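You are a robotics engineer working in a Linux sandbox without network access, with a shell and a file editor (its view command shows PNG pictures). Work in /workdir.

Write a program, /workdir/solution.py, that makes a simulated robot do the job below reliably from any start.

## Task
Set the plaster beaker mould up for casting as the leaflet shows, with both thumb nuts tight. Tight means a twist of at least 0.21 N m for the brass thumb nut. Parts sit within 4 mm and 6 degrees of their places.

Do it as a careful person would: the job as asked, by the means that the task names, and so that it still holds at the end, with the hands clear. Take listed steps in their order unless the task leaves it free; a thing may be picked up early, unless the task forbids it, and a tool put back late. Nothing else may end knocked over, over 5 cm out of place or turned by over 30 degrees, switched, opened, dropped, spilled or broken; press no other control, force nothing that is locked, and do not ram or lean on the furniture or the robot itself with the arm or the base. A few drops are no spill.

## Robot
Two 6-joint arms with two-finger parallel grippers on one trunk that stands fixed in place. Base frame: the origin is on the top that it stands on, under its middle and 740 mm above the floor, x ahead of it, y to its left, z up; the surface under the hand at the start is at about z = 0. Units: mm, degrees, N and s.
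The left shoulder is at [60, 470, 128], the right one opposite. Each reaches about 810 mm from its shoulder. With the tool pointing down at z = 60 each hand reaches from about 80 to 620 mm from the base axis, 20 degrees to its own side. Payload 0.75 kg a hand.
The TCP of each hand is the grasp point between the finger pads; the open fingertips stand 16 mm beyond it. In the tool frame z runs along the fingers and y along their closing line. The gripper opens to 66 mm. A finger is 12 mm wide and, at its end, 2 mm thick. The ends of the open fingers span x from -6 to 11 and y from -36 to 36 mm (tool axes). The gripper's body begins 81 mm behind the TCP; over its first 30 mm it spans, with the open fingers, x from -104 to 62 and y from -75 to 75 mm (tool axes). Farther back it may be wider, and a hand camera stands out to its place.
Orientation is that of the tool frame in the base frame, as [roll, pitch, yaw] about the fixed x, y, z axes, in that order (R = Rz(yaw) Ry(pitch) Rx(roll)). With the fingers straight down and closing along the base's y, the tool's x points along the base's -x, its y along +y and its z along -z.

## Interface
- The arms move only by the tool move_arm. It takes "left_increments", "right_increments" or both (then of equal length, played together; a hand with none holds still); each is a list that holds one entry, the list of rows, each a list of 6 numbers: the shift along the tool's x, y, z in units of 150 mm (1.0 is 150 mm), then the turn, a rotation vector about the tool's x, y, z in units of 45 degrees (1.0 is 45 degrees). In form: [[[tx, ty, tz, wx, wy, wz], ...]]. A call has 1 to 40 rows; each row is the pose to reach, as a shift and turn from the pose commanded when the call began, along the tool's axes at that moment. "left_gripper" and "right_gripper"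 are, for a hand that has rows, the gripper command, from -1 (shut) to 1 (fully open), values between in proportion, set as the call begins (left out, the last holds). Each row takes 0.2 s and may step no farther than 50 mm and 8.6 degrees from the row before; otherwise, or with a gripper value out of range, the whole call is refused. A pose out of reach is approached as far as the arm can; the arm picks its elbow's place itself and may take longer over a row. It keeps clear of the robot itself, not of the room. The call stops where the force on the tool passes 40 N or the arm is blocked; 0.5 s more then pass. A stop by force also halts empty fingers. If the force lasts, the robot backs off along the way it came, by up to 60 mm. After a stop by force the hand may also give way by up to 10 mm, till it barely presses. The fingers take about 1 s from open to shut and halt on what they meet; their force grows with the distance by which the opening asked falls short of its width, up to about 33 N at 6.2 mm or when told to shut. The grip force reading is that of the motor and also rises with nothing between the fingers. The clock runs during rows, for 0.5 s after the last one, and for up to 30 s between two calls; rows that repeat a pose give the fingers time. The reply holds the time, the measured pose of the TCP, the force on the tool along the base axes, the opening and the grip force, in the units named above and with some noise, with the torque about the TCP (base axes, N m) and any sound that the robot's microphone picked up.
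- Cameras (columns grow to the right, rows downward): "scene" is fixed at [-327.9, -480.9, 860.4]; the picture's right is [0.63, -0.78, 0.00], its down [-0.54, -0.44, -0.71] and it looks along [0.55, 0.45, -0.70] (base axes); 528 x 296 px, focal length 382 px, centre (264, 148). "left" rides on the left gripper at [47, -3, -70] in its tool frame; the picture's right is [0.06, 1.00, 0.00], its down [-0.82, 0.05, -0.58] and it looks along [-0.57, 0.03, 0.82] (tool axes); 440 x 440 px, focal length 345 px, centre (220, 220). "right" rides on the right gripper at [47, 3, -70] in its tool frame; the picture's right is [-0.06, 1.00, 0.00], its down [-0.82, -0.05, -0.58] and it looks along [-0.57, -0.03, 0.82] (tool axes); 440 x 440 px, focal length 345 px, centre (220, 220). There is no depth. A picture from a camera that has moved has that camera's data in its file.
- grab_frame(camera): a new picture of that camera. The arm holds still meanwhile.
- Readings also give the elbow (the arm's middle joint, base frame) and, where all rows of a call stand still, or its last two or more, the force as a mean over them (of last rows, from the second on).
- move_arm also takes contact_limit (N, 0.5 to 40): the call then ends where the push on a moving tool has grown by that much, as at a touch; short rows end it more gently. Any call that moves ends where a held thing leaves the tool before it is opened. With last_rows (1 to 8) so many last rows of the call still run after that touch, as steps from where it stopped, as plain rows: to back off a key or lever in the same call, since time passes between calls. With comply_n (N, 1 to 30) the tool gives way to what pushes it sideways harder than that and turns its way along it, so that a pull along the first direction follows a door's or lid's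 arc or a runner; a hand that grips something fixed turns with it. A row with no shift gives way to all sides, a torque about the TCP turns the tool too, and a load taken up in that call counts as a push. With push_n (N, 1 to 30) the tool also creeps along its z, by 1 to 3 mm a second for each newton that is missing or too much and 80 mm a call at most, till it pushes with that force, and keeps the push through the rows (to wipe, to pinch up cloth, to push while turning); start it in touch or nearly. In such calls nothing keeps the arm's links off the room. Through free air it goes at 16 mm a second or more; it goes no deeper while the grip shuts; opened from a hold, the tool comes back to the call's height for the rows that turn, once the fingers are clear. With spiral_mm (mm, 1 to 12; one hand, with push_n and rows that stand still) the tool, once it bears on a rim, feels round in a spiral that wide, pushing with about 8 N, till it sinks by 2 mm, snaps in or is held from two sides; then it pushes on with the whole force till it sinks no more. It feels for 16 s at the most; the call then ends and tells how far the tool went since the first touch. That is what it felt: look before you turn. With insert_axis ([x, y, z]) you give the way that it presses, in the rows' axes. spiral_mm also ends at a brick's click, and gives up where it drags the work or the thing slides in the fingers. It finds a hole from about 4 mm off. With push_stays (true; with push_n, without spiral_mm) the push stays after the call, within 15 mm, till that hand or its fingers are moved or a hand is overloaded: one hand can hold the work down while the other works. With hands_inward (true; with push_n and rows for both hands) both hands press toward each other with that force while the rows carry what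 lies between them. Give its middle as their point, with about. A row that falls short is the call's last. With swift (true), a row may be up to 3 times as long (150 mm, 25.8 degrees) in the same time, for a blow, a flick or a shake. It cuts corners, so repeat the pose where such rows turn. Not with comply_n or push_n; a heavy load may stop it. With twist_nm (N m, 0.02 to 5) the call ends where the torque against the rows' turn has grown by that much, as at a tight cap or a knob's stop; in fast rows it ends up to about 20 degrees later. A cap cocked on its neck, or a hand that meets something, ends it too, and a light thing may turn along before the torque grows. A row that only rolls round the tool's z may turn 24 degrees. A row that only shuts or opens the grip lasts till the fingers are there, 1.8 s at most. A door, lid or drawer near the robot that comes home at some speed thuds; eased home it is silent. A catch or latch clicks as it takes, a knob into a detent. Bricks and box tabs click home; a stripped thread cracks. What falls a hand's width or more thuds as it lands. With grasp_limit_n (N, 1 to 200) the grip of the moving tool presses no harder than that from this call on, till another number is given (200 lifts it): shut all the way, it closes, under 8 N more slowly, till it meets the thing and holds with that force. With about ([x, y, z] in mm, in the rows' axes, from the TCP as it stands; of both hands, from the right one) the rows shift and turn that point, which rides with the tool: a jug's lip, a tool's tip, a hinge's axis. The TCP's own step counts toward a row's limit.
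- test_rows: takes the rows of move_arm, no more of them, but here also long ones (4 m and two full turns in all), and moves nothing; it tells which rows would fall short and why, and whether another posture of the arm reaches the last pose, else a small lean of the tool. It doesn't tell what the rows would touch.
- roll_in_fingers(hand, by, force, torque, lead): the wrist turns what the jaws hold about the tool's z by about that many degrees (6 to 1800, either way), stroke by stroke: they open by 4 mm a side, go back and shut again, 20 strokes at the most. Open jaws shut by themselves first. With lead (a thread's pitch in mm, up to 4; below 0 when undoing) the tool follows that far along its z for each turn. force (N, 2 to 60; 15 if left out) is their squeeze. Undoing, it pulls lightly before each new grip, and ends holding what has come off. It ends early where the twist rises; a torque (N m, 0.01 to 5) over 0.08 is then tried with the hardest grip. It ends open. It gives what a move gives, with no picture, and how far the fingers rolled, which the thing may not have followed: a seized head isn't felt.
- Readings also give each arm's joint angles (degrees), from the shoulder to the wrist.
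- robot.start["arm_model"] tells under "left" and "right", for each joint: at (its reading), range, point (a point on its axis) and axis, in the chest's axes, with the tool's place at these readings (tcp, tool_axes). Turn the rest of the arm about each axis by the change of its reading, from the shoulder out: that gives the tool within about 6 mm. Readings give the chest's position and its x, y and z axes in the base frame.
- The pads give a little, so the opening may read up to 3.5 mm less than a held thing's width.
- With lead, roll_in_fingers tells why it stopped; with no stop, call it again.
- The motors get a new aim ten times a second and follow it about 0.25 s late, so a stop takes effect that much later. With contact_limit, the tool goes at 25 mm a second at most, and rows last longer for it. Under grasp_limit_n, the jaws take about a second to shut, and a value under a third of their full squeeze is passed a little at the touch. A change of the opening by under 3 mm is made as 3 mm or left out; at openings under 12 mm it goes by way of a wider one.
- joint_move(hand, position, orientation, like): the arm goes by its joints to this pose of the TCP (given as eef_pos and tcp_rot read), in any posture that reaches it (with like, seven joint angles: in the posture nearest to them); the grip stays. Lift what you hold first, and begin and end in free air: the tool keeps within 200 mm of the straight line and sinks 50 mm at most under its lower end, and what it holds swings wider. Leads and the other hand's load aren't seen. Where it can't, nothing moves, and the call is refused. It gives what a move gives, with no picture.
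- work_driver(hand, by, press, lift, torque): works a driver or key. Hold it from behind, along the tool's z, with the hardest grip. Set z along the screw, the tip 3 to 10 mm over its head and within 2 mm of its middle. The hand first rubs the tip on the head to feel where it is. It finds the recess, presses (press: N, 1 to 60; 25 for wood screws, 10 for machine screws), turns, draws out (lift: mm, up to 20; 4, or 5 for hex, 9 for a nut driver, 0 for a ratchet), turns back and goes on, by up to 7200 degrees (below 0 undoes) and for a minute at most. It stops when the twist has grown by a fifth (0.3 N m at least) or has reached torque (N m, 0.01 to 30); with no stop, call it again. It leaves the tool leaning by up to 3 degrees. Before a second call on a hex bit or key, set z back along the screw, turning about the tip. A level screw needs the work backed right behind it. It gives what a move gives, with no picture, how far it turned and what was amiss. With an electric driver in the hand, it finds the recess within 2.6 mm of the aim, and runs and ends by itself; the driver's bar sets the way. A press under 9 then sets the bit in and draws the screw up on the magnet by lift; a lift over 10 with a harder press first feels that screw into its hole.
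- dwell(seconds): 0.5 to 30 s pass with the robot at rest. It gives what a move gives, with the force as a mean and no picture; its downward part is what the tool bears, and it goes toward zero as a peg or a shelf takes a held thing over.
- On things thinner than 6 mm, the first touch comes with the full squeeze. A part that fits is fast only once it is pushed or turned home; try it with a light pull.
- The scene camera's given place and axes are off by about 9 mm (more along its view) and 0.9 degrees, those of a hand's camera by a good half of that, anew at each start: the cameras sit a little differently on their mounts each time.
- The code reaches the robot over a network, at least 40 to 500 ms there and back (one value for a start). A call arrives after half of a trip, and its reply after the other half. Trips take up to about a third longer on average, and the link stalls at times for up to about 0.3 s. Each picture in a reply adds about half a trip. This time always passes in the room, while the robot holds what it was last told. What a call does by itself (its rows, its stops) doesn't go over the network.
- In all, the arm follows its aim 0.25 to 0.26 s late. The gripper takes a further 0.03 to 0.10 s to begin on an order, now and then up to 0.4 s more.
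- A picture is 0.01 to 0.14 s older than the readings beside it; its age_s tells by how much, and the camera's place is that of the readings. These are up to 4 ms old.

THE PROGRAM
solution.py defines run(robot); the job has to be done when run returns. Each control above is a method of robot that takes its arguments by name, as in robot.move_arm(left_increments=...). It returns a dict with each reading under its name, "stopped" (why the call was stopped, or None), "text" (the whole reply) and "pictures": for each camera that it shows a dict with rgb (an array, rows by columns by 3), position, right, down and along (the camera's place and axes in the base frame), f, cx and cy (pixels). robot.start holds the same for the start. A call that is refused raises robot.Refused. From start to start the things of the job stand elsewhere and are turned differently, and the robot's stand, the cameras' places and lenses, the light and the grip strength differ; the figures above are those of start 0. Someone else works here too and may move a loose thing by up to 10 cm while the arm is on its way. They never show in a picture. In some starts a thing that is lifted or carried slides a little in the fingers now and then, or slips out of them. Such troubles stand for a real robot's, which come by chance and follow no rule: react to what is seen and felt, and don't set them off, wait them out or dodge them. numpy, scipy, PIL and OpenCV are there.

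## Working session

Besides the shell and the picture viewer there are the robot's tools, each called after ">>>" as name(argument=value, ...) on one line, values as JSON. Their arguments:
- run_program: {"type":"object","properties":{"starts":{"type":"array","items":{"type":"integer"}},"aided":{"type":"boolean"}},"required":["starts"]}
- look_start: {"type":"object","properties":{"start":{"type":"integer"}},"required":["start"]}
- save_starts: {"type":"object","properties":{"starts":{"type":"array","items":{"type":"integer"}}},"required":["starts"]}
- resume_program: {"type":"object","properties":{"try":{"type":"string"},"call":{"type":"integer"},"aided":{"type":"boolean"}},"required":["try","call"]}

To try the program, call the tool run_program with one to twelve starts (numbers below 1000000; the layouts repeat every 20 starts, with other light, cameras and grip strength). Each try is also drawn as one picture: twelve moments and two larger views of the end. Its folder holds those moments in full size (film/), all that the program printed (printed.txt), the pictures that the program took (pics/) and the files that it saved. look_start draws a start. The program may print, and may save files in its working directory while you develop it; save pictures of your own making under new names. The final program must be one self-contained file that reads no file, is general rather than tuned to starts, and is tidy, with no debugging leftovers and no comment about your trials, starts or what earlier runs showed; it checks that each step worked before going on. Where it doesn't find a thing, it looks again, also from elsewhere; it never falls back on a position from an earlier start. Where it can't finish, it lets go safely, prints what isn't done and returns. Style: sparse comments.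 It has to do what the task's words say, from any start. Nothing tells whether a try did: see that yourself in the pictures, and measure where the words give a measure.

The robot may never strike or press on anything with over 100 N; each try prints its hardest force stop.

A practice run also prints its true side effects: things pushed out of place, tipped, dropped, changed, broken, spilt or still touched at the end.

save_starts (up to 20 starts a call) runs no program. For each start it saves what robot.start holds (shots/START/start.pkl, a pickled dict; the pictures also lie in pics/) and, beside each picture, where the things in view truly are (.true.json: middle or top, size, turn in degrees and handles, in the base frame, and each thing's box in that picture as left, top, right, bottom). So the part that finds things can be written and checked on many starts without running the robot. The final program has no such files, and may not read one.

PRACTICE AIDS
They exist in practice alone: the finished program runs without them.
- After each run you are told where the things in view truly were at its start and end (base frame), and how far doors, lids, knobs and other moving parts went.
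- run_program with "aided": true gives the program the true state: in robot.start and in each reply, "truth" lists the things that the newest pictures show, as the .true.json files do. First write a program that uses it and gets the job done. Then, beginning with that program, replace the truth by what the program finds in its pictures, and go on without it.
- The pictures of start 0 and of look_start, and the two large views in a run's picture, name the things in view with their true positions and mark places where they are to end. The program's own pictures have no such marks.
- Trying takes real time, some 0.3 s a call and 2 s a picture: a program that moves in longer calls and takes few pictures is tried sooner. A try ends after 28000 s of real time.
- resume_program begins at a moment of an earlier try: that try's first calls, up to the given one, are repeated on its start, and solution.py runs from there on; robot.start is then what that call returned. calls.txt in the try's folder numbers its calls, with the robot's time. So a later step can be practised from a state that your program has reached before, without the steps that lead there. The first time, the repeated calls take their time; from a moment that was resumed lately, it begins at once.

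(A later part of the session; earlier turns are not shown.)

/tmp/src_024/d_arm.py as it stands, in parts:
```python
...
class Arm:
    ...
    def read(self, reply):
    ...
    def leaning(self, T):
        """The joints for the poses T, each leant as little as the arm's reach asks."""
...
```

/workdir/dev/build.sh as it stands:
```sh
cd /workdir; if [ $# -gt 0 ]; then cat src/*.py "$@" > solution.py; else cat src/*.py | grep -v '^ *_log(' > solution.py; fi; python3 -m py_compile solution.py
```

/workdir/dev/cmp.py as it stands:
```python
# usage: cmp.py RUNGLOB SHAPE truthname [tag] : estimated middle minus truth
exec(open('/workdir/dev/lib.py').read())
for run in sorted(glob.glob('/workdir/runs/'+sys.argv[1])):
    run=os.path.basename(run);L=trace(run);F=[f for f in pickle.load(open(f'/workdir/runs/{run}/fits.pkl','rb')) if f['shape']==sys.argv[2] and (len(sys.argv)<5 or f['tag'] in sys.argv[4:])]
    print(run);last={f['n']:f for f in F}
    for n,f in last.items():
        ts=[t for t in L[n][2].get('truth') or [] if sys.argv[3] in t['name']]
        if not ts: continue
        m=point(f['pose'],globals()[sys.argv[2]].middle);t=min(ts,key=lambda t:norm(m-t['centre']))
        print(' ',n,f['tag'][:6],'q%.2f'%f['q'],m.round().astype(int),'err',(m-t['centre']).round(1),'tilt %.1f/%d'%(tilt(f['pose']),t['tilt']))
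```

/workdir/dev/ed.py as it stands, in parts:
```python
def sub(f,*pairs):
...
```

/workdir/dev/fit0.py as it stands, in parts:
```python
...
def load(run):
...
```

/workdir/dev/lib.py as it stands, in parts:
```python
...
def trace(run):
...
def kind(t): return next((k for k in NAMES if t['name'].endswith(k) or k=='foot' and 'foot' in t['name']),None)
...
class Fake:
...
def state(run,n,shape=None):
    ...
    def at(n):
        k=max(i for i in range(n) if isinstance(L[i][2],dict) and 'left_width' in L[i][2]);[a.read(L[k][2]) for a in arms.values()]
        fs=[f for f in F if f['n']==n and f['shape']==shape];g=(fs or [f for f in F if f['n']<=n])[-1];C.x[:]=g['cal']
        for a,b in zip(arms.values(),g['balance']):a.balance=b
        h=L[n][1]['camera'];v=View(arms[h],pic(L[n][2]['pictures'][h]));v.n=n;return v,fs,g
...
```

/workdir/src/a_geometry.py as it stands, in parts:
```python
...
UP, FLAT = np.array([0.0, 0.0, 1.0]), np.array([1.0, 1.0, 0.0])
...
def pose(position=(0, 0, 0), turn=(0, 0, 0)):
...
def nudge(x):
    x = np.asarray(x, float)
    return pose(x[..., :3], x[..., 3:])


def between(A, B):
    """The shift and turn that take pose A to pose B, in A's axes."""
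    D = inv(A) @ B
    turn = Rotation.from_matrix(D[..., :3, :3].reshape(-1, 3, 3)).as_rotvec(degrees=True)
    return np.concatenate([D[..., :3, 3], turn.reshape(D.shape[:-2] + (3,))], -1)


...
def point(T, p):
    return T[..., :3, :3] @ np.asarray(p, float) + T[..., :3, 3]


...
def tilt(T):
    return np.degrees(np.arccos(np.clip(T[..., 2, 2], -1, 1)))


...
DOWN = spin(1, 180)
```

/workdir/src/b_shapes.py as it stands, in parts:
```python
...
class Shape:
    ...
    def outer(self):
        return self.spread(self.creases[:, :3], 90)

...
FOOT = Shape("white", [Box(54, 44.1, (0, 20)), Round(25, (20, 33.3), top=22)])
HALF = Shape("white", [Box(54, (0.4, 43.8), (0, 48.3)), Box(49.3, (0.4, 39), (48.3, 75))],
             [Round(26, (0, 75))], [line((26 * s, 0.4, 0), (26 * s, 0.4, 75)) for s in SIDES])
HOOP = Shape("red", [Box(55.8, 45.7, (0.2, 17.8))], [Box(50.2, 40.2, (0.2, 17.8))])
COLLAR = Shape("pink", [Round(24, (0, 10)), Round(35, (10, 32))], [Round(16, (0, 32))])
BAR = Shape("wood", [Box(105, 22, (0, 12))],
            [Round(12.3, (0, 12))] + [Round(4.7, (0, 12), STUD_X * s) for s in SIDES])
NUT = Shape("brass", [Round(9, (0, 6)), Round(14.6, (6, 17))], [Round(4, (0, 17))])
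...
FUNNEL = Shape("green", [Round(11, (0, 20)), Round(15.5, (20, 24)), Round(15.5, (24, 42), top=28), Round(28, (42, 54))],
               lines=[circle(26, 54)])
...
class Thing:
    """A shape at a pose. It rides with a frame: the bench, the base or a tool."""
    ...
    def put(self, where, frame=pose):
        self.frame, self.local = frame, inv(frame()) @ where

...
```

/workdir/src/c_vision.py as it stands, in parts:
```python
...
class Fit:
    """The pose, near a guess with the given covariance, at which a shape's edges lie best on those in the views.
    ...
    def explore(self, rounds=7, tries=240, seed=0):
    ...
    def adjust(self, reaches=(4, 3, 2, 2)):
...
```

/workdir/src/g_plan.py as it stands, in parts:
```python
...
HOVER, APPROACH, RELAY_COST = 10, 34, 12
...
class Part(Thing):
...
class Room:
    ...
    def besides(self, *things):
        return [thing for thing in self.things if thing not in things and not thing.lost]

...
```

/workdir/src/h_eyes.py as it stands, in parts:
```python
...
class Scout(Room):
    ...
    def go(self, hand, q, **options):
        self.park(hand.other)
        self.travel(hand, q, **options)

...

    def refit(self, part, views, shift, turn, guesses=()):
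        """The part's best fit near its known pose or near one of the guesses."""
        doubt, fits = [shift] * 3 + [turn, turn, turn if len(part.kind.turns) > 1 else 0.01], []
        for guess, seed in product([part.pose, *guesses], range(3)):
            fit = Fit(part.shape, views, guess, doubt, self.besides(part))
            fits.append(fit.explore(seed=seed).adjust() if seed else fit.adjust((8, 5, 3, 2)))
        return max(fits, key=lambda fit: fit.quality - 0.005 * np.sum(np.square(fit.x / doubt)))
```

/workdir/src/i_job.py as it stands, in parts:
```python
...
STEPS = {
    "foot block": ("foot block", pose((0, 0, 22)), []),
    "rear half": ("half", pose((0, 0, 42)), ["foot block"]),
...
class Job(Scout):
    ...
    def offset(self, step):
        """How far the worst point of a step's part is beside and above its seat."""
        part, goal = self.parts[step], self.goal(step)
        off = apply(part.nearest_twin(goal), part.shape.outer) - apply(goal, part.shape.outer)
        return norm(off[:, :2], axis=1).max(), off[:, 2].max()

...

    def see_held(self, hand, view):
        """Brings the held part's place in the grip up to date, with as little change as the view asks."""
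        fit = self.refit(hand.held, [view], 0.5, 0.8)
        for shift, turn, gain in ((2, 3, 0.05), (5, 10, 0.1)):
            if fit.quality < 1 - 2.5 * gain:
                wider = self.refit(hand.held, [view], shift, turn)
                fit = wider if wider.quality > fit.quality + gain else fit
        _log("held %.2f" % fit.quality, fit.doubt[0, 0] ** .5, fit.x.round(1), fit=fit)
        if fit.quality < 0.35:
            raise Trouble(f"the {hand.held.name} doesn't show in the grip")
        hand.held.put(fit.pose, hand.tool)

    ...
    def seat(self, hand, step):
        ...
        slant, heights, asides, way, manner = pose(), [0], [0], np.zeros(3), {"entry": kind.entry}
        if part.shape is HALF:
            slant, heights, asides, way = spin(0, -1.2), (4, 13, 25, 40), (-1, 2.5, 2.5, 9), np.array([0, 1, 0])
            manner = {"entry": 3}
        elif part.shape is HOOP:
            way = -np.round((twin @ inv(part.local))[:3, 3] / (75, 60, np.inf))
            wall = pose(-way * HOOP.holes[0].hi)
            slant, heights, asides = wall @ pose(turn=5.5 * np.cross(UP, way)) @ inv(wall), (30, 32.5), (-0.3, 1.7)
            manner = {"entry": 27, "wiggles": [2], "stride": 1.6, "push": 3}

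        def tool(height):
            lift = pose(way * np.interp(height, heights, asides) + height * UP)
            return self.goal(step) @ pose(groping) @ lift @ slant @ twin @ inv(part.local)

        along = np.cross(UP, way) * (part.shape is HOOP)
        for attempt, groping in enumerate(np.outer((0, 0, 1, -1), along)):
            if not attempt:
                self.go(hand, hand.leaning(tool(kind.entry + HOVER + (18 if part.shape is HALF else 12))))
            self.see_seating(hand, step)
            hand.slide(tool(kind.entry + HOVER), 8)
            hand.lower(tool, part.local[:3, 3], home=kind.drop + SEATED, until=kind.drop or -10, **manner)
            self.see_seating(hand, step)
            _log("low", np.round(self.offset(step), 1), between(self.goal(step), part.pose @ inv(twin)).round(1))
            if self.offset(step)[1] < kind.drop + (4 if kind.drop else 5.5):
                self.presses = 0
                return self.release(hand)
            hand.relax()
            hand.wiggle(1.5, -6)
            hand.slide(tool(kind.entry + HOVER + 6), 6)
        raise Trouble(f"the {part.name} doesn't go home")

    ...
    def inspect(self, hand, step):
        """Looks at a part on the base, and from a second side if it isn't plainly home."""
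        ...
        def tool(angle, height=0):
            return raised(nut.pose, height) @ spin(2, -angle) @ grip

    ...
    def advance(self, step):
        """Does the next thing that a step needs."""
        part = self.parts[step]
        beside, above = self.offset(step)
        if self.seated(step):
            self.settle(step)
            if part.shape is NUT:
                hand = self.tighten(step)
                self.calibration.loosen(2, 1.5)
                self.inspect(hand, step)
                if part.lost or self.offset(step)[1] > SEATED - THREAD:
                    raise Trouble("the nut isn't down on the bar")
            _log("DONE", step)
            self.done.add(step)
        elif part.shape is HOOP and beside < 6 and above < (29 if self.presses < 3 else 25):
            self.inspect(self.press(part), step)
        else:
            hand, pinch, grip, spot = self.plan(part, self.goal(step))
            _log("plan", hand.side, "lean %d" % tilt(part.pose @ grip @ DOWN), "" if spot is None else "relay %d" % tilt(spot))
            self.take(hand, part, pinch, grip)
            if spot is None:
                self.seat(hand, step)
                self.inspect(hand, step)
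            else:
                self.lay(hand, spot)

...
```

View /workdir/v/a.png

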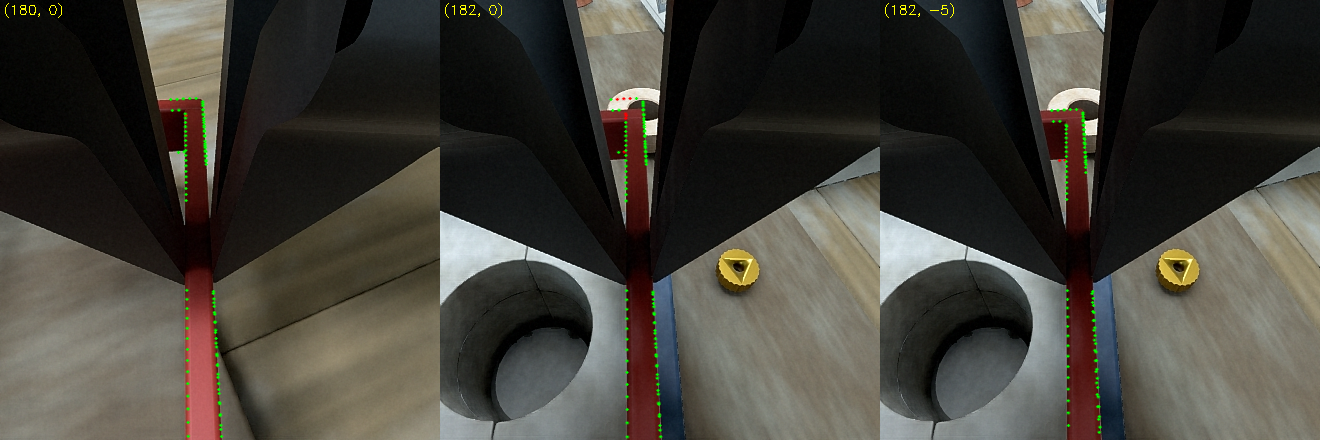

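```bash
cd /workdir; cat > dev/held.py <<'E'
# usage: held.py RUNGLOB : slides between consecutive held pictures (truth) and the estimator's response
exec(open('/workdir/dev/lib.py').read())
N=dict(FOOT='foot',HALF='half',HOOP='hoop',COLLAR='collar',BAR='bar',NUT='nut',FUNNEL='funnel')
for run in sorted(glob.glob('/workdir/runs/'+sys.argv[1])):
    run=os.path.basename(run);L,F,C,at=state(run,None);prev=None
    for f in F:
        if f['tag']=='take':prev=None
        if f['tag']!='held':continue
        n=f['n'];v,_,_=at(n);sh=globals()[f['shape']];m=point(f['pose'],sh.middle)
        ts=[t for t in L[n][2].get('truth') or [] if N[f['shape']] in t['name']]
        if not ts: continue
        t=min(ts,key=lambda t:norm(m-t['centre']));T=v.arm.tool(v.joints);cur=(point(inv(T),t['centre']),inv(T)@f['pose'],t,m-t['centre'],f['q'])
        if prev:
            d=T[:3,:3]@(cur[0]-prev[0]);e=between(T@prev[1]@pose(sh.middle),f['pose']@pose(sh.middle));e[:3]=f['pose'][:3,:3]@e[:3]
            if abs(d[2])>2.4 or norm(d)>4.5 or norm(e[:3])>2: print(run[4:],n,f['shape'],'true',d.round(1),'est',e.round(1),'q %.2f>%.2f'%(prev[4],f['q']),'tilt %.0f/%d'%(tilt(f['pose']),t['tilt']),'lean %.0f'%tilt(T@DOWN))
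        prev=cur
E
python3 dev/held.py '026*' | tr -s ' '
```

```text
start12 119 HALF true [ 3.9 2.6 -1.2] est [-0.2 0.7 -1.7 0.9 -1.8 -0.3] q 0.83>0.81 tilt 2/2 lean 6
start12 182 HOOP true [ 7.2 -1.3 -4.3] est [-0.1 0. 0. 0.1 0. -0.2] q 0.94>0.88 tilt 5/6 lean 5
start12 228 HOOP true [-1.8 0.1 3.6] est [-0. -0.8 -0.3 0.4 -2.4 0.4] q 0.95>0.93 tilt 7/1 lean 7
start12 232 HOOP true [ 1.1 -0.6 -3.3] est [-0.1 -0. -0.1 -0.1 -0.2 -0.2] q 0.93>0.94 tilt 5/5 lean 7
start12 252 HOOP true [-1.2 0.8 4. ] est [ 0.1 -0.1 -0.1 -0.1 -0.2 0.2] q 0.94>0.91 tilt 5/0 lean 8
start12 256 HOOP true [ 0.6 -1. -4.3] est [-0.1 -0. -0.1 -0.1 -0.4 -0.4] q 0.91>0.91 tilt 6/6 lean 8
start12 272 HOOP true [-0.9 0.1 4.6] est [ 0.1 -0.1 -0.1 -0. -0.3 0.1] q 0.91>0.94 tilt 5/0 lean 9
start12 312 HOOP true [ 5.5 -1.9 -3.1] est [-0.2 -0.7 -0.9 0.3 -2.4 0.1] q 0.94>0.95 tilt 6/6 lean 5
start12 336 HOOP true [-1.2 -0.3 4.4] est [ 0.1 -1. -1.1 0.3 -3.9 0.2] q 0.95>0.92 tilt 6/3 lean 6
start12 340 HOOP true [ 1.1 -0.4 -5.8] est [-0.3 0. -0.1 -0.1 -0.4 -0.2] q 0.92>0.92 tilt 5/5 lean 7
start12 388 HOOP true [ 1.3 -0.7 -4.2] est [-0.2 0. -0.1 -0.1 -0.3 -0.4] q 0.92>0.90 tilt 6/7 lean 15
start12 408 HOOP true [-1.5 0.2 5.6] est [ 0.4 -0.1 -0.1 -0.2 -0.2 0.4] q 0.90>0.79 tilt 5/9 lean 15
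start12 455 HOOP true [-0.9 0.5 3.7] est [ 0. 0.5 2.3 -2.4 -1.8 0.5] q 0.92>0.91 tilt 6/5 lean 10
start12 459 HOOP true [ 0.5 -2.5 -9.6] est [-1. -2.7 -7. 0.7 7.8 -0.5] q 0.91>0.89 tilt 13/14 lean 8
start12 474 HOOP true [-0.3 1.6 6.4] est [ 0.7 0.2 1.9 -0.7 -3.1 0.2] q 0.89>0.86 tilt 2/1 lean 4
start12 478 HOOP true [-0. 0.4 0. ] est [-0.5 0.6 2. 0.3 -2.1 0.4] q 0.86>0.92 tilt 3/2 lean 5
start12 504 HOOP true [-0.2 0.3 6.8] est [ 1.6 -0.9 0.9 -2.6 0.6 -1.9] q 0.92>0.78 tilt 8/6 lean 7
start12 508 HOOP true [ 0.5 -0.8 -4.7] est [-0.5 0.8 -1.3 -1.4 -1.7 1.6] q 0.78>0.87 tilt 4/5 lean 4
start13 58 FOOT true [ 5.4 5.2 -0.1] est [-0.1 0.1 -0.3 0. -0.1 -2.3] q 0.78>0.83 tilt 0/1 lean 0
start13 87 HALF true [8.4 3.2 0.1] est [ 0. 0. 0.1 0.1 -0.1 0. ] q 0.90>0.93 tilt 1/2 lean 7
start13 116 HALF true [ 5. -2.9 0.6] est [-0.1 -0. 0. 0.1 -0.1 -0.1] q 0.85>0.89 tilt 3/3 lean 8
start13 177 HOOP true [11.3 0.5 0.6] est [ 0. -0.1 -0. 0.3 0.3 -0.4] q 0.94>0.94 tilt 6/5 lean 5
start13 399 BAR true [ 6.5 5.8 -4.4] est [-0.4 -0. -2.4 0.2 3. -0.5] q 0.96>0.96 tilt 3/3 lean 6
start13 441 NUT true [ 6.2 6.7 -1.6] est [ 0.2 -0.1 -0.2 -0.1 -0.1 -0. ] q 0.89>0.92 tilt 0/2 lean 18
start2 161 HALF true [-7.1 1.6 1.3] est [-0.1 0.4 0.2 -0.1 0.5 -0.4] q 0.91>0.91 tilt 2/2 lean 2
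start2 280 HOOP true [-0.5 -0. -3.6] est [ 0. -0.4 -0.5 0.2 -0. -0.5] q 0.83>0.85 tilt 5/6 lean 29
start3 89 FOOT true [ 4.8 -7.9 -0.3] est [-0.1 0. 0.1 0.2 0. -0. ] q 0.87>0.86 tilt 0/0 lean 7
start3 171 HALF true [ 6.5 -7.8 -0.1] est [ 0.1 -0. 0.1 0.1 -0. -0. ] q 0.91>0.93 tilt 1/1 lean 1
start3 204 HOOP true [ 2.5 3.4 -4.9] est [ 1.6 -0.1 -1.4 -1.7 -3.1 0. ] q 0.94>0.93 tilt 8/6 lean 5
start3 223 HOOP true [1.1 1.7 5.7] est [ 1.2 -0.1 -0.9 -0.6 -3.1 -0.5] q 0.93>0.92 tilt 7/3 lean 5
start3 354 COLLAR true [ 2.2 -5.9 0.2] est [-0.1 -0.1 0.1 -0.1 0.2 -0. ] q 0.87>0.87 tilt 0/1 lean 12
start3 388 BAR true [6.3 4. 0.4] est [-0.1 -0. 0. 0.1 -0. 0. ] q 0.96>0.95 tilt 1/1 lean 5
start3 427 NUT true [ 2.7 -3.6 0.3] est [ 0. 0. -0. -0. 0.1 -0. ] q 0.79>0.83 tilt 0/2 lean 0
start8 106 HALF true [ 1.8 -8. 0.6] est [0.1 0. 0.2 0.1 0. 0.2] q 0.84>0.80 tilt 1/1 lean 6
start8 321 BAR true [-1.3 -5.1 0.3] est [ 0. 0. -0.1 -0. 0. -0. ] q 0.96>0.92 tilt 0/0 lean 12
```

```bash
cd /workdir; cat > /tmp/c.py <<'E'
exec(open('/workdir/dev/lib.py').read())
for run in sorted(glob.glob('/workdir/runs/02[1-6]*')):
    try:L=pickle.load(open(run+'/trace.pkl','rb'))
    except Exception: continue
    out=[]
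    for n,(name,kw,r) in enumerate(L):
        if name=='grab_frame':
            for t in r.get('truth') or []:
                if 'hoop' in t['name'] and 108<t['centre'][2]<141:
                    s='%s%d/%d'%('*' if 'inspect' not in r['who'] else '',t['centre'][2],t['tilt'])
                    if not out or out[-1].strip('*')!=s.strip('*'): out.append(s)
    print(os.path.basename(run),' '.join(out))
E
python3 /tmp/c.py
```

```text
021_start0 134/2 111/2 111/4
021_start1 136/22 134/4 133/2
021_start2 
021_start3 129/1 138/0
022_start4 
023_start4 
024_start0 *133/2 *137/2 *136/2 *130/2 126/7 125/7 125/5 118/6 114/3 112/1
024_start1 *129/10 125/15 *131/3 125/8 121/7 116/5 114/4 112/1
024_start8 *132/4 132/3 132/2 126/8 118/6 114/2 113/1
025_start1 *138/0 *134/2 129/8 123/8 118/6 116/5 114/2 112/1
025_start4 *134/5 136/5 128/12 123/6 117/5 114/2 112/2
025_start5 *132/1 127/8 119/6 115/4 113/2
025_start8 *136/3 *135/4 *132/0 128/7 122/7 117/5 114/2 112/2
025_start9 *135/4 *135/2 129/8 124/8 119/6 115/5 113/2 111/1
026_start12 *134/3 *135/1 *135/0 *138/0 *134/3 *134/5 *134/4 *130/9 125/15 *131/5 *139/1 *134/6 *135/6 *133/2 133/3 128/10 122/7 117/6 113/3 111/0
026_start13 *135/3 *130/1 126/9 122/7 119/6 116/4 113/2 112/1
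026_start2 *136/5 *138/0 *132/6 *130/3 124/8 120/6 118/6 114/4 113/2
026_start3 *129/3 123/8 118/6 116/5 114/3 112/1
026_start8 *129/2 125/8 121/7 117/6 113/3
026_start9 *129/3 122/7 116/5 113/2 112/1
```

```bash
cd /workdir; cat dev/ed.py; cat > /tmp/e.py <<'E'
exec(open('/workdir/dev/ed.py').read())
sub('h',('    def refit(self','np.square(fit.x / doubt)))\n'),'''    def refit(self, part, views, shift, turn, guesses=(), ways=np.zeros((0, 6))):
        """The part's best fit near its known pose or near one of the guesses. Ways are nudges that are likely."""
        doubt = np.diag([shift] * 3 + [turn, turn, turn if len(part.kind.turns) > 1 else 0.01]) ** 2 + ways.T @ ways
        fits = []
        for guess, seed in product([part.pose, *guesses], range(3)):
            fit = Fit(part.shape, views, guess, doubt, self.besides(part))
            fits.append(fit.explore(seed=seed).adjust() if seed else fit.adjust((8, 5, 3, 2)))
        return max(fits, key=lambda fit: fit.quality - 0.005 * fit.x @ inv(doubt) @ fit.x)
''')
E
grep -n "def sub" -A14 dev/ed.py >/dev/null
```

```text
def sub(f,*pairs):
    f='/workdir/src/'+[n for n in __import__('os').listdir('/workdir/src') if n.startswith(f+'_')][0] if len(f)==1 else f
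    s=open(f).read()
    for a,b in zip(pairs[::2],pairs[1::2]):
        if isinstance(a,tuple):
            i=s.index(a[0]);j=s.index(a[1],i+1) if a[1] else len(s);s=s[:i]+b+s[j:];continue
        assert s.count(a)==1,(f,a,s.count(a));s=s.replace(a,b)
    open(f,'w').write(s)
```

```bash
cd /workdir; rm -rf /tmp/src_026; cp -r src /tmp/src_026; cat > /tmp/e.py <<'E'
exec(open('/workdir/dev/ed.py').read())
sub('h',('    def refit(self',None),'''    def refit(self, part, views, shift, turn, guesses=(), ways=()):
        """The part's best fit near its known pose or near one of the guesses. Ways are further likely nudges."""
        doubt = np.diag([shift] * 3 + [turn, turn, turn if len(part.kind.turns) > 1 else 0.01]) ** 2
        doubt, fits = doubt + sum(np.outer(way, way) for way in ways), []
        for guess, seed in product([part.pose, *guesses], range(3)):
            fit = Fit(part.shape, views, guess, doubt, self.besides(part))
            fits.append(fit.explore(seed=seed).adjust() if seed else fit.adjust((8, 5, 3, 2)))
        return max(fits, key=lambda fit: fit.quality - 0.005 * fit.x @ inv(doubt) @ fit.x)


''')
sub('i',('    def see_held(self','        _log("held'),'''    def see_held(self, hand, view):
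        """Brings the held part's place in the grip up to date. It may have slid or swung between the pads."""
        part, pad = hand.held, pose((2.7, 0, 9))
        ways = between(part.local, pad @ nudge(np.diag([0.7, 0, 2.5, 0, 1.5, 0])) @ inv(pad) @ part.local)
        fit = self.refit(part, [view], 0.5, 0.8)
        for shift, turn, gain in ((0.5, 0.8, 0.025), (2, 3, 0.06), (5, 10, 0.1)):
            if fit.quality < 1 - 2.5 * gain:
                wider = self.refit(part, [view], shift, turn, ways=ways)
                fit = wider if wider.quality > fit.quality + gain else fit
''')
E
python3 /tmp/e.py; cat > dev/reheld.py <<'E'
# usage: reheld.py RUNGLOB : replays see_held with the present code; height error against the truth (old/new)
exec(open('/workdir/dev/lib.py').read())
N=dict(FOOT='foot block',HALF='half',HOOP='hoop',COLLAR='collar',BAR='bar',NUT='nut',FUNNEL='funnel');Q=[]
def _log(*a,fit=None,**k):Q.append(fit)
for run in sorted(glob.glob('/workdir/runs/'+sys.argv[1])):
    run=os.path.basename(run);L,F,C,at=state(run,None);loc=None;out=[]
    for f in F:
        if f['tag']=='take':loc=None;k=0
        if f['tag']!='held':continue
        n=f['n'];v,_,_=at(n);sh=globals()[f['shape']];T=v.arm.tool(v.joints);k+=1
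        ts=[t for t in L[n][2].get('truth') or [] if N[f['shape']][:4] in t['name']]
        if not ts or k>2:continue
        m=point(f['pose'],sh.middle);t=min(ts,key=lambda t:norm(m-t['centre']))
        if loc is None: loc=inv(T)@f['pose'];e0=(m-t['centre'])[2];continue
        J=Job.__new__(Job);p=Part(N[f['shape']]);v.arm.joints=v.joints;p.put(T@loc,v.arm.tool);p.lost=False;v.arm.held=p
        th=sorted(f['things'],key=lambda s:norm(s[1]-f['guess'])+99*(s[0]!=f['shape']))[1:];J.things=[Thing(globals()[s],W) for s,W in th]
        t0=time.time()
        try:J.see_held(v.arm,v)
        except Trouble as e: out.append('!');continue
        d=between(pose(),pose((-2.7,0,-9))@p.local@inv(loc)@pose((2.7,0,9)))
        out.append('%s %.1f/%.1f'%(f['shape'][:2],(m-t['centre'])[2],(p.middle-t['centre'])[2])+(' %s t%.0f/%d'%(d.round(1),tilt(p.pose),t['tilt']) if abs(d).max()>1 else ''))
    print(run,'; '.join(out))
E
(python3 dev/reheld.py '026_start1*' >/tmp/o1 & python3 dev/reheld.py '026_start?' >/tmp/o2; wait); cat /tmp/o1 /tmp/o2 | tr -s ' '
```

```text
026_start12 FO 1.0/1.2; HA 1.6/0.3 [ 0. 0. 3. -0.2 -1.8 -0. ] t2/2; HA -0.1/-0.1; HO 5.3/3.8 [0.4 0.1 1.4 0.1 1.3 0.2] t6/6; HO 3.2/2.9 [ 0.2 0.1 1.1 0.2 1.3 -0. ] t6/6; HO -0.1/-0.1; HA 1.6/1.6; HO -0.3/-0.4; CO -1.3/-1.2; BA 1.2/1.2; NU 1.7/2.3
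026_start13 FO 0.5/0.5 [-0. -0.1 0.3 -0. 0.1 2.3] t0/1; HA 0.4/0.4; HA 0.6/0.6; HA 0.4/0.4; HO 0.2/0.2; CO -0.6/-0.5; BA 2.0/2.0 [-0.2 -0. 1.7 -0. -3. 0.5] t3/3; NU 2.3/2.4
026_start2 FO 0.6/0.6; HA -0.0/-0.0; HA -0.5/-0.5; HO 1.2/1.2; HO 0.6/0.6; CO -0.5/-0.5; BA 0.7/0.7; NU 1.5/1.4
026_start3 FO 1.7/1.7; HA 0.5/0.5; HA -0.1/0.5; HO 4.3/3.4 [ 0.5 -0.1 2.5 -0. 1.4 -0.2] t6/6; CO -1.5/-1.5; BA 0.1/0.1; NU 0.6/0.6
026_start8 FO 0.2/-0.1; HA 0.1/0.1; HA -0.7/-0.7; HO 0.3/0.3; CO -0.7/-0.7; BA 0.7/0.7; NU 0.8/0.8
026_start9 FO 1.1/1.1; HA 0.7/0.7; HA -0.2/-0.2; HO -0.5/-0.4; CO -0.4/-0.4; BA 0.6/0.6; NU 0.6/0.6
```

```bash
cd /workdir; cat > /tmp/e.py <<'E'
exec(open('/workdir/dev/ed.py').read())
sub('i','[0.7, 0, 2.5, 0, 1.5, 0]','[0.5, 0, 4, 0, 1.2, 0]',
'"wiggles": [2], "stride": 1.6, "push": 3}','"wiggles": [2, 3], "stride": 1.6, "push": 4}',
' @ pose(groping)','',
('        along = np.cross(UP, way) *','            self.see_seating'),'''        self.go(hand, hand.leaning(tool(kind.entry + HOVER + (18 if part.shape is HALF else 12))))
        for _ in range(4):
''',
'if self.offset(step)[1] < kind.drop + (4 if kind.drop else 5.5):','if kind.drop or self.offset(step)[1] < 5.5:',
'''        elif part.shape is HOOP and beside < 6 and above < (29 if self.presses < 3 else 25):
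''','''        elif part.shape is HOOP and beside < 7 and above < (25 + min(4, 1 + tilt(part.pose)) * (self.presses < 3)):
''')
sub('g','drop=21','drop=19.5')
E
python3 /tmp/e.py; sh dev/build.sh dev/tail.py
```

```text
(no output)
```

>>> run_program(starts=[6,7,8,9,10,11,12,14], aided=true)

```text
start 6: the program ran to its end; ended at 632 s after 212 calls; force stops 0; side effects: none; picture: runs/027_start6/film.png
truly, at the start (base frame, mm): mould clamp base middle [325.0, 25.0, 101.0], turned -90.0 degrees; plaster foot block middle [410.0, 315.0, 29.0], turned -90.0 degrees; plaster mould half middle [302.0, 315.0, 50.0], turned -90.0 degrees; plaster mould half middle [203.0, 253.0, 50.0], turned 67.0 degrees; mould hoop middle [453.0, -312.0, 21.0], turned -16.0 degrees; plaster pouring collar middle [333.0, 196.0, 28.0], turned -88.0 degrees; wooden clamp bar middle [157.0, -230.0, 17.0], turned 139.0 degrees; slip funnel middle [438.0, -67.0, 39.0], turned -84.0 degrees; brass thumb nut middle [352.0, -174.0, 21.0], turned -152.0 degrees; brass thumb nut middle [346.0, -250.0, 21.0], turned -3.0 degrees; mould board middle [325.0, 25.0, 6.0], turned -90.0 degrees; wooden funnel ring middle [415.0, -150.0, 24.0], turned -90.0 degrees; mould leaflet middle [594.0, 294.0, 133.0], turned -89.0 degrees
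truly, at the end (base frame, mm): mould clamp base middle [325.0, 25.0, 101.0], turned -90.0 degrees; plaster foot block middle [432.0, 274.0, 29.0], turned -90.0 degrees; plaster mould half middle [302.0, 315.0, 50.0], turned -90.0 degrees; plaster mould half middle [203.0, 253.0, 50.0], turned 67.0 degrees; mould hoop middle [453.0, -312.0, 21.0], turned -16.0 degrees; plaster pouring collar middle [333.0, 196.0, 28.0], turned -88.0 degrees; wooden clamp bar middle [157.0, -230.0, 17.0], turned 139.0 degrees; slip funnel middle [438.0, -67.0, 39.0], turned -84.0 degrees; orange t-shirt middle [309.0, 571.0, 35.0], its own corners (two of the hem, then the upper outer ends) [[229.0, 576.0, 2.0], [306.0, 595.0, 2.0], [326.0, 471.0, 1.0], [249.0, 643.0, 3.0]], the middle of its top edge [402.0, 519.0, 2.0], 18% lying open; mould leaflet middle [594.0, 294.0, 133.0], turned -89.0 degrees
<52 ! the foot block isn't where it was><68 found [434 276  16] 180><68 ! no grip takes the foot block to its place><82 found [434 276  16] 179><82 ! no grip takes the foot block to its place><96 found [434 276  16] 179><96 ! no grip takes the foot block to its place><111 found [434 276  16] 179><111 ! no grip takes the foot block to its place><125 found [434 276  16] 180><125 ! no grip takes the foot block to its place><139 found [434 276  16] 180><139 ! no grip takes the foot block to its place><154 found [435 276  16] 179><154 ! no grip takes the foot block to its place><168 found [434 276  16] 179><168 ! no grip takes the foot block to its place><182 found [434 276  16] 179><182 ! no grip takes the foot block to its place><197 found [434 276  16] 179><197 ! no grip takes the foot block to its place><211 found [434 276  16] 179><211 ! no grip takes the foot block to its place>Stopped: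 the foot block can't be brought home.
Not done: foot block, rear half, front half, hoop, collar, bar, first nut, second nut, funnel.

start 7: the program ran to its end; ended at 1625 s after 1007 calls; force stops 0; side effects: none; picture: runs/027_start7/film.png
truly, at the start (base frame, mm): mould clamp base middle [356.0, 55.0, 101.0], turned 171.0 degrees; plaster foot block middle [410.0, 315.0, 29.0], turned -90.0 degrees; plaster mould half middle [302.0, 315.0, 50.0], turned -90.0 degrees; plaster mould half middle [151.0, 268.0, 47.0], turned 16.0 degrees; mould hoop middle [416.0, -253.0, 21.0], turned -99.0 degrees; plaster pouring collar middle [345.0, 200.0, 28.0], turned -12.0 degrees; wooden clamp bar middle [219.0, -261.0, 18.0], turned 101.0 degrees; slip funnel middle [399.0, -76.0, 39.0], turned -176.0 degrees; brass thumb nut middle [342.0, -78.0, 21.0], turned -87.0 degrees; brass thumb nut middle [370.0, -356.0, 13.0], turned 87.0 degrees; wooden funnel ring middle [415.0, -150.0, 24.0], turned -90.0 degrees; mould board middle [325.0, 25.0, 6.0], turned -90.0 degrees; mould leaflet middle [593.0, 306.0, 133.0], turned -90.0 degrees
truly, at the end (base frame, mm): mould clamp base middle [357.0, 55.0, 101.0], turned 171.0 degrees; plaster foot block middle [358.0, 54.0, 50.0], turned 171.0 degrees; plaster mould half middle [355.0, 31.0, 91.0], turned 170.0 degrees; plaster mould half middle [362.0, 75.0, 91.0], turned -10.0 degrees; mould hoop middle [358.0, 53.0, 112.0], turned 170.0 degrees; plaster pouring collar middle [359.0, 54.0, 137.0], turned -19.0 degrees; wooden clamp bar middle [356.0, 55.0, 159.0], turned 171.0 degrees; slip funnel middle [356.0, 54.0, 172.0], turned -170.0 degrees; brass thumb nut middle [270.0,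 69.0, 174.0], turned -62.0 degrees; brass thumb nut middle [444.0, 41.0, 174.0], turned 170.0 degrees; orange t-shirt middle [309.0, 571.0, 35.0], its own corners (two of the hem, then the upper outer ends) [[229.0, 576.0, 2.0], [306.0, 595.0, 2.0], [326.0, 471.0, 1.0], [249.0, 643.0, 3.0]], the middle of its top edge [402.0, 519.0, 2.0], 18% lying open; mould leaflet middle [593.0, 306.0, 133.0], turned -90.0 degrees; wooden funnel ring middle [415.0, -150.0, 24.0], turned -90.0 degrees
<57 ! (left hand): the held thing left the tool; the comman><73 found [411 284  28] 0>foot@103 p2 l1 s1|rear@133 p1 l1 s1|fron@164 p1 l1 s1|hoop@360 p2 l2 s15|coll@390 p1 l1 s1|bar@454 p2 l1 s1|<665 stroke left 0 168 154.1 [16 30 40]>firs@669 p1 l1 s2|<970 stroke left 24 28 154.1 [13 18 13 11 13 17 56]>seco@974 p1 l2 s2|funn@1007 p1 l1 s1|The mould is set up.

start 8: the program ran to its end; ended at 1562 s after 846 calls; force stops 0; side effects: none; picture: runs/027_start8/film.png
truly, at the start (base frame, mm): mould clamp base middle [321.0, 50.0, 101.0], turned -112.0 degrees; plaster foot block middle [467.0, 331.0, 29.0], turned 88.0 degrees; plaster mould half middle [358.0, 283.0, 50.0], turned 99.0 degrees; plaster mould half middle [225.0, 286.0, 50.0], turned 84.0 degrees; mould hoop middle [495.0, -313.0, 21.0], turned 127.0 degrees; plaster pouring collar middle [475.0, 150.0, 28.0], turned -90.0 degrees; wooden clamp bar middle [304.0, -260.0, 18.0], turned -35.0 degrees; slip funnel middle [498.0, -51.0, 39.0], turned 76.0 degrees; brass thumb nut middle [502.0, 66.0, 21.0], turned -118.0 degrees; brass thumb nut middle [392.0, -405.0, 13.0], turned 57.0 degrees; mould board middle [375.0, -25.0, 6.0], turned -90.0 degrees; wooden funnel ring middle [465.0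, -200.0, 24.0], turned -90.0 degrees; mould leaflet middle [641.0, 237.0, 133.0], turned -90.0 degrees
truly, at the end (base frame, mm): mould clamp base middle [321.0, 50.0, 101.0], turned -112.0 degrees; plaster foot block middle [320.0, 49.0, 50.0], turned 68.0 degrees; plaster mould half middle [299.0, 59.0, 91.0], turned 67.0 degrees; plaster mould half middle [340.0, 41.0, 91.0], turned -113.0 degrees; mould hoop middle [320.0, 50.0, 112.0], turned 67.0 degrees; plaster pouring collar middle [319.0, 50.0, 137.0], turned -109.0 degrees; wooden clamp bar middle [320.0, 49.0, 159.0], turned -112.0 degrees; slip funnel middle [321.0, 47.0, 172.0], turned 83.0 degrees; brass thumb nut middle [288.0, -32.0, 174.0], turned -140.0 degrees; brass thumb nut middle [353.0, 132.0, 174.0], turned -155.0 degrees; orange t-shirt middle [359.0, 521.0, 35.0], its own corners (two of the hem, then the upper outer ends) [[279.0, 526.0, 2.0], [356.0, 545.0, 2.0], [376.0, 421.0, 1.0], [299.0, 593.0, 3.0]], the middle of its top edge [452.0, 469.0, 2.0], 18% lying open; wooden funnel ring middle [465.0, -200.0, 24.0], turned -90.0 degrees
foot@78 p1 l1 s2|rear@109 p1 l1 s1|fron@140 p1 l1 s1|hoop@288 p1 l1 s11|<291 ! the collar isn't where it was><307 found [448 213  27] 0>coll@337 p2 l1 s1|bar@376 p1 l1 s1|<584 stroke right 0 176 153.9 [16 29 31]>firs@588 p1 l1 s2|<809 stroke left 0 28 154.1 [20 25 29 28]>seco@813 p1 l1 s2|funn@846 p1 l1 s1|The mould is set up.

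start 9: the program ran to its end; ended at 1746 s after 1020 calls; force stops 0; side effects: none; picture: runs/027_start9/film.png
truly, at the start (base frame, mm): mould clamp base middle [375.0, 75.0, 101.0], turned -90.0 degrees; plaster foot block middle [460.0, 365.0, 29.0], turned -90.0 degrees; plaster mould half middle [352.0, 365.0, 50.0], turned -90.0 degrees; plaster mould half middle [254.0, 317.0, 50.0], turned 78.0 degrees; mould hoop middle [519.0, -240.0, 21.0], turned 20.0 degrees; plaster pouring collar middle [514.0, -17.0, 28.0], turned 79.0 degrees; wooden clamp bar middle [230.0, -181.0, 18.0], turned -117.0 degrees; slip funnel middle [465.0, -100.0, 43.0], turned -90.0 degrees; brass thumb nut middle [517.0, 65.0, 21.0], turned -156.0 degrees; brass thumb nut middle [341.0, -288.0, 21.0], turned -101.0 degrees; wooden funnel ring middle [465.0, -100.0, 24.0], turned -90.0 degrees; mould board middle [375.0, 75.0, 6.0], turned -90.0 degrees; mould leaflet middle [640.0, 345.0, 133.0], turned -90.0 degrees
truly, at the end (base frame, mm): mould clamp base middle [376.0, 74.0, 101.0], turned -90.0 degrees; plaster foot block middle [376.0, 73.0, 50.0], turned -90.0 degrees; plaster mould half middle [398.0, 73.0, 91.0], turned -90.0 degrees; plaster mould half middle [354.0, 73.0, 91.0], turned 90.0 degrees; mould hoop middle [376.0, 73.0, 112.0], turned 90.0 degrees; plaster pouring collar middle [376.0, 73.0, 137.0], turned 83.0 degrees; wooden clamp bar middle [376.0, 74.0, 159.0], turned -90.0 degrees; slip funnel middle [376.0, 73.0, 172.0], turned -39.0 degrees; brass thumb nut middle [376.0, -14.0, 174.0], turned -164.0 degrees; brass thumb nut middle [376.0, 162.0, 174.0], turned 30.0 degrees; orange t-shirt middle [359.0, 621.0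, 35.0], its own corners (two of the hem, then the upper outer ends) [[279.0, 626.0, 2.0], [356.0, 645.0, 2.0], [376.0, 521.0, 1.0], [299.0, 693.0, 3.0]], the middle of its top edge [452.0, 569.0, 2.0], 18% lying open; mould leaflet middle [640.0, 345.0, 133.0], turned -90.0 degrees
foot@77 p1 l1 s1|rear@106 p1 l1 s1|<109 ! the half isn't where it was><125 found [282 268  50] 0>fron@156 p2 l1 s1|hoop@307 p1 l1 s12|coll@351 p1 l2 s1|bar@390 p1 l1 s1|<662 stroke right 18 24 154.1 [18 28 34]>firs@666 p1 l1 s2|<896 stroke left 0 176 153.8 [18 27 35]>seco@900 p2 l1 s2|<983 found [369  58 184] 67>funn@1020 p3 l2 s5|The mould is set up.

start 10: the program ran to its end; ended at 1685 s after 926 calls; force stops 0; side effects: none; picture: runs/027_start10/film.png
truly, at the start (base frame, mm): mould clamp base middle [332.0, 90.0, 101.0], turned 83.0 degrees; plaster foot block middle [461.0, 393.0, 29.0], turned -86.0 degrees; plaster mould half middle [352.0, 365.0, 50.0], turned -90.0 degrees; plaster mould half middle [192.0, 305.0, 38.0], turned -90.0 degrees; mould hoop middle [490.0, -219.0, 21.0], turned -123.0 degrees; plaster pouring collar middle [475.0, 250.0, 28.0], turned -90.0 degrees; wooden clamp bar middle [195.0, -220.0, 16.0], turned 53.0 degrees; slip funnel middle [517.0, -9.0, 39.0], turned 141.0 degrees; brass thumb nut middle [311.0, -74.0, 21.0], turned -40.0 degrees; brass thumb nut middle [350.0, -237.0, 21.0], turned -61.0 degrees; wooden funnel ring middle [465.0, -100.0, 24.0], turned -90.0 degrees; mould board middle [375.0, 75.0, 6.0], turned -90.0 degrees; mould leaflet middle [640.0, 345.0, 133.0], turned -90.0 degrees
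truly, at the end (base frame, mm): mould clamp base middle [332.0, 91.0, 101.0], turned 83.0 degrees; plaster foot block middle [333.0, 90.0, 50.0], turned -97.0 degrees; plaster mould half middle [310.0, 92.0, 91.0], turned 83.0 degrees; plaster mould half middle [354.0, 87.0, 91.0], turned -97.0 degrees; mould hoop middle [332.0, 90.0, 112.0], turned -97.0 degrees; plaster pouring collar middle [332.0, 89.0, 137.0], turned -114.0 degrees; wooden clamp bar middle [331.0, 90.0, 159.0], turned -97.0 degrees; slip funnel middle [331.0, 89.0, 172.0], turned 164.0 degrees; brass thumb nut middle [343.0, 178.0, 174.0], turned -42.0 degrees; brass thumb nut middle [321.0, 3.0, 174.0], turned 70.0 degrees; orange t-shirt middle [359.0, 621.0, 35.0], its own corners (two of the hem, then the upper outer ends) [[279.0, 626.0, 2.0], [356.0, 645.0, 2.0], [376.0, 521.0, 1.0], [299.0, 693.0, 3.0]], the middle of its top edge [452.0, 569.0, 2.0], 18% lying open; mould leaflet middle [640.0, 345.0, 133.0], turned -90.0 degrees
<57 ! (left hand): the held thing left the tool; the comman><74 found [460 338  28] 0>foot@103 p2 l1 s1|rear@134 p1 l1 s1|fron@165 p1 l1 s1|hoop@315 p1 l1 s11|coll@344 p1 l1 s1|bar@385 p1 l1 s1|<604 stroke left 0 16 154.0 [20 33 42]>firs@608 p1 l1 s2|<612 ! the nut isn't where it was><629 found [ 336 -161   21] 0><887 stroke left 12 8 153.6 [19 36]>seco@891 p2 l1 s2|funn@926 p1 l1 s1|The mould is set up.

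start 11: the program ran to its end; ended at 1346 s after 804 calls; force stops 0; side effects: none; picture: runs/027_start11/film.png
truly, at the start (base frame, mm): mould clamp base middle [312.0, 17.0, 101.0], turned -21.0 degrees; plaster foot block middle [451.0, 344.0, 29.0], turned -5.0 degrees; plaster mould half middle [352.0, 315.0, 50.0], turned -90.0 degrees; plaster mould half middle [191.0, 274.0, 45.0], turned -71.0 degrees; mould hoop middle [490.0, -338.0, 19.0], turned 165.0 degrees; plaster pouring collar middle [394.0, 209.0, 28.0], turned -100.0 degrees; wooden clamp bar middle [186.0, -194.0, 15.0], turned 175.0 degrees; slip funnel middle [506.0, -20.0, 39.0], turned 82.0 degrees; brass thumb nut middle [377.0, -179.0, 21.0], turned 114.0 degrees; brass thumb nut middle [352.0, -275.0, 21.0], turned 90.0 degrees; mould board middle [375.0, 25.0, 6.0], turned -90.0 degrees; wooden funnel ring middle [465.0, -150.0, 24.0], turned -90.0 degrees; mould leaflet middle [640.0, 295.0, 133.0], turned -90.0 degrees
truly, at the end (base frame, mm): mould clamp base middle [312.0, 17.0, 101.0], turned -21.0 degrees; plaster foot block middle [313.0, 17.0, 50.0], turned -21.0 degrees; plaster mould half middle [321.0, 38.0, 91.0], turned -21.0 degrees; plaster mould half middle [306.0, -3.0, 91.0], turned 159.0 degrees; mould hoop middle [314.0, 17.0, 112.0], turned -21.0 degrees; plaster pouring collar middle [313.0, 18.0, 137.0], turned -147.0 degrees; wooden clamp bar middle [321.0, -125.0, 18.0], turned 0.0 degrees; slip funnel middle [506.0, -20.0, 39.0], turned 82.0 degrees; brass thumb nut middle [377.0, -179.0, 21.0], turned 114.0 degrees; brass thumb nut middle [352.0, -275.0, 21.0], turned 90.0 degrees; orange t-shirt middle [359.0, 571.0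, 35.0], its own corners (two of the hem, then the upper outer ends) [[279.0, 576.0, 2.0], [356.0, 595.0, 2.0], [376.0, 471.0, 1.0], [299.0, 643.0, 3.0]], the middle of its top edge [452.0, 519.0, 2.0], 18% lying open
foot@75 p1 l1 s1|rear@104 p1 l1 s1|fron@135 p1 l1 s1|hoop@299 p1 l1 s11|coll@328 p1 l1 s1|Stopped: the bar can't be brought home.
Not done: bar, first nut, second nut, funnel.

start 12: the program ran to its end; ended at 1418 s after 809 calls; force stops 0; side effects: none; picture: runs/027_start12/film.png
truly, at the start (base frame, mm): mould clamp base middle [266.0, -14.0, 101.0], turned 73.0 degrees; plaster foot block middle [425.0, 327.0, 29.0], turned -178.0 degrees; plaster mould half middle [302.0, 315.0, 50.0], turned -90.0 degrees; plaster mould half middle [171.0, 316.0, 50.0], turned -102.0 degrees; mould hoop middle [401.0, -305.0, 21.0], turned -19.0 degrees; plaster pouring collar middle [390.0, 191.0, 28.0], turned -94.0 degrees; wooden clamp bar middle [122.0, -215.0, 15.0], turned 22.0 degrees; slip funnel middle [415.0, -150.0, 43.0], turned -90.0 degrees; brass thumb nut middle [403.0, 21.0, 21.0], turned 3.0 degrees; brass thumb nut middle [264.0, -226.0, 21.0], turned 108.0 degrees; mould board middle [325.0, 25.0, 6.0], turned -90.0 degrees; wooden funnel ring middle [415.0, -150.0, 24.0], turned -90.0 degrees; mould leaflet middle [590.0, 295.0, 133.0], turned -90.0 degrees
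truly, at the end (base frame, mm): mould clamp base middle [266.0, -15.0, 101.0], turned 72.0 degrees; plaster foot block middle [267.0, -15.0, 50.0], turned -108.0 degrees; plaster mould half middle [288.0, -21.0, 91.0], turned -108.0 degrees; plaster mould half middle [246.0, -8.0, 91.0], turned 73.0 degrees; mould hoop middle [267.0, -15.0, 112.0], turned 72.0 degrees; plaster pouring collar middle [266.0, -14.0, 137.0], turned -146.0 degrees; wooden clamp bar middle [266.0, -16.0, 159.0], turned 73.0 degrees; slip funnel middle [265.0, -16.0, 172.0], turned -72.0 degrees; brass thumb nut middle [239.0, -99.0, 174.0], turned 20.0 degrees; brass thumb nut middle [293.0, 69.0, 174.0], turned 40.0 degrees; orange t-shirt middle [309.0, 571.0, 35.0], its own corners (two of the hem, then the upper outer ends) [[229.0, 576.0, 2.0], [306.0, 595.0, 2.0], [326.0, 471.0, 1.0], [249.0, 643.0, 3.0]], the middle of its top edge [402.0, 519.0, 2.0], 18% lying open; mould leaflet middle [590.0, 295.0, 133.0], turned -90.0 degrees
foot@79 p1 l1 s1|rear@112 p1 l1 s1|fron@143 p1 l1 s1|hoop@265 p1 l1 s9|coll@298 p1 l1 s1|bar@336 p1 l1 s1|<549 stroke left 0 104 154.1 [16 25 31]>firs@553 p1 l1 s2|<773 stroke right 0 20 154.2 [14 20 24 31]>seco@777 p1 l1 s2|funn@809 p1 l1 s1|The mould is set up.

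start 14: the program ran to its end; ended at 1445 s after 852 calls; force stops 0; side effects: none; picture: runs/027_start14/film.png
truly, at the start (base frame, mm): mould clamp base middle [375.0, -25.0, 101.0], turned -90.0 degrees; plaster foot block middle [460.0, 265.0, 29.0], turned -90.0 degrees; plaster mould half middle [344.0, 354.0, 48.0], turned -93.0 degrees; plaster mould half middle [201.0, 286.0, 47.0], turned 147.0 degrees; mould hoop middle [440.0, -363.0, 21.0], turned 78.0 degrees; plaster pouring collar middle [359.0, 146.0, 28.0], turned -26.0 degrees; wooden clamp bar middle [210.0, -250.0, 17.0], turned 50.0 degrees; slip funnel middle [465.0, -200.0, 43.0], turned -90.0 degrees; brass thumb nut middle [506.0, -87.0, 21.0], turned 13.0 degrees; brass thumb nut middle [334.0, -324.0, 21.0], turned 72.0 degrees; mould board middle [375.0, -25.0, 6.0], turned -90.0 degrees; wooden funnel ring middle [465.0, -200.0, 24.0], turned -90.0 degrees; mould leaflet middle [640.0, 245.0, 133.0], turned -90.0 degrees
truly, at the end (base frame, mm): mould clamp base middle [375.0, -25.0, 101.0], turned -90.0 degrees; plaster foot block middle [375.0, -26.0, 50.0], turned -91.0 degrees; plaster mould half middle [353.0, -25.0, 91.0], turned 89.0 degrees; plaster mould half middle [397.0, -26.0, 91.0], turned -91.0 degrees; mould hoop middle [375.0, -26.0, 112.0], turned -91.0 degrees; plaster pouring collar middle [375.0, -25.0, 137.0], turned 13.0 degrees; wooden clamp bar middle [374.0, -26.0, 159.0], turned -90.0 degrees; slip funnel middle [376.0, -26.0, 172.0], turned 161.0 degrees; brass thumb nut middle [375.0, -113.0, 174.0], turned 15.0 degrees; brass thumb nut middle [375.0, 63.0, 174.0], turned -167.0 degrees; orange t-shirt middle [359.0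, 521.0, 35.0], its own corners (two of the hem, then the upper outer ends) [[279.0, 526.0, 2.0], [356.0, 545.0, 2.0], [376.0, 421.0, 1.0], [299.0, 593.0, 3.0]], the middle of its top edge [452.0, 469.0, 2.0], 18% lying open; wooden funnel ring middle [465.0, -200.0, 24.0], turned -90.0 degrees
foot@76 p1 l1 s1|rear@105 p1 l1 s1|fron@138 p1 l1 s1|hoop@314 p1 l1 s11|coll@345 p1 l1 s1|bar@386 p1 l1 s1|<585 stroke right 0 12 154.4 [14 31 44]>firs@589 p1 l1 s2|<597 ! (right hand): the held thing left the tool; the comma><616 found [ 336 -321   22] 0><819 stroke left 6 12 154.4 [14 31 46]>seco@823 p2 l1 s2|funn@852 p1 l1 s1|The mould is set up.
```

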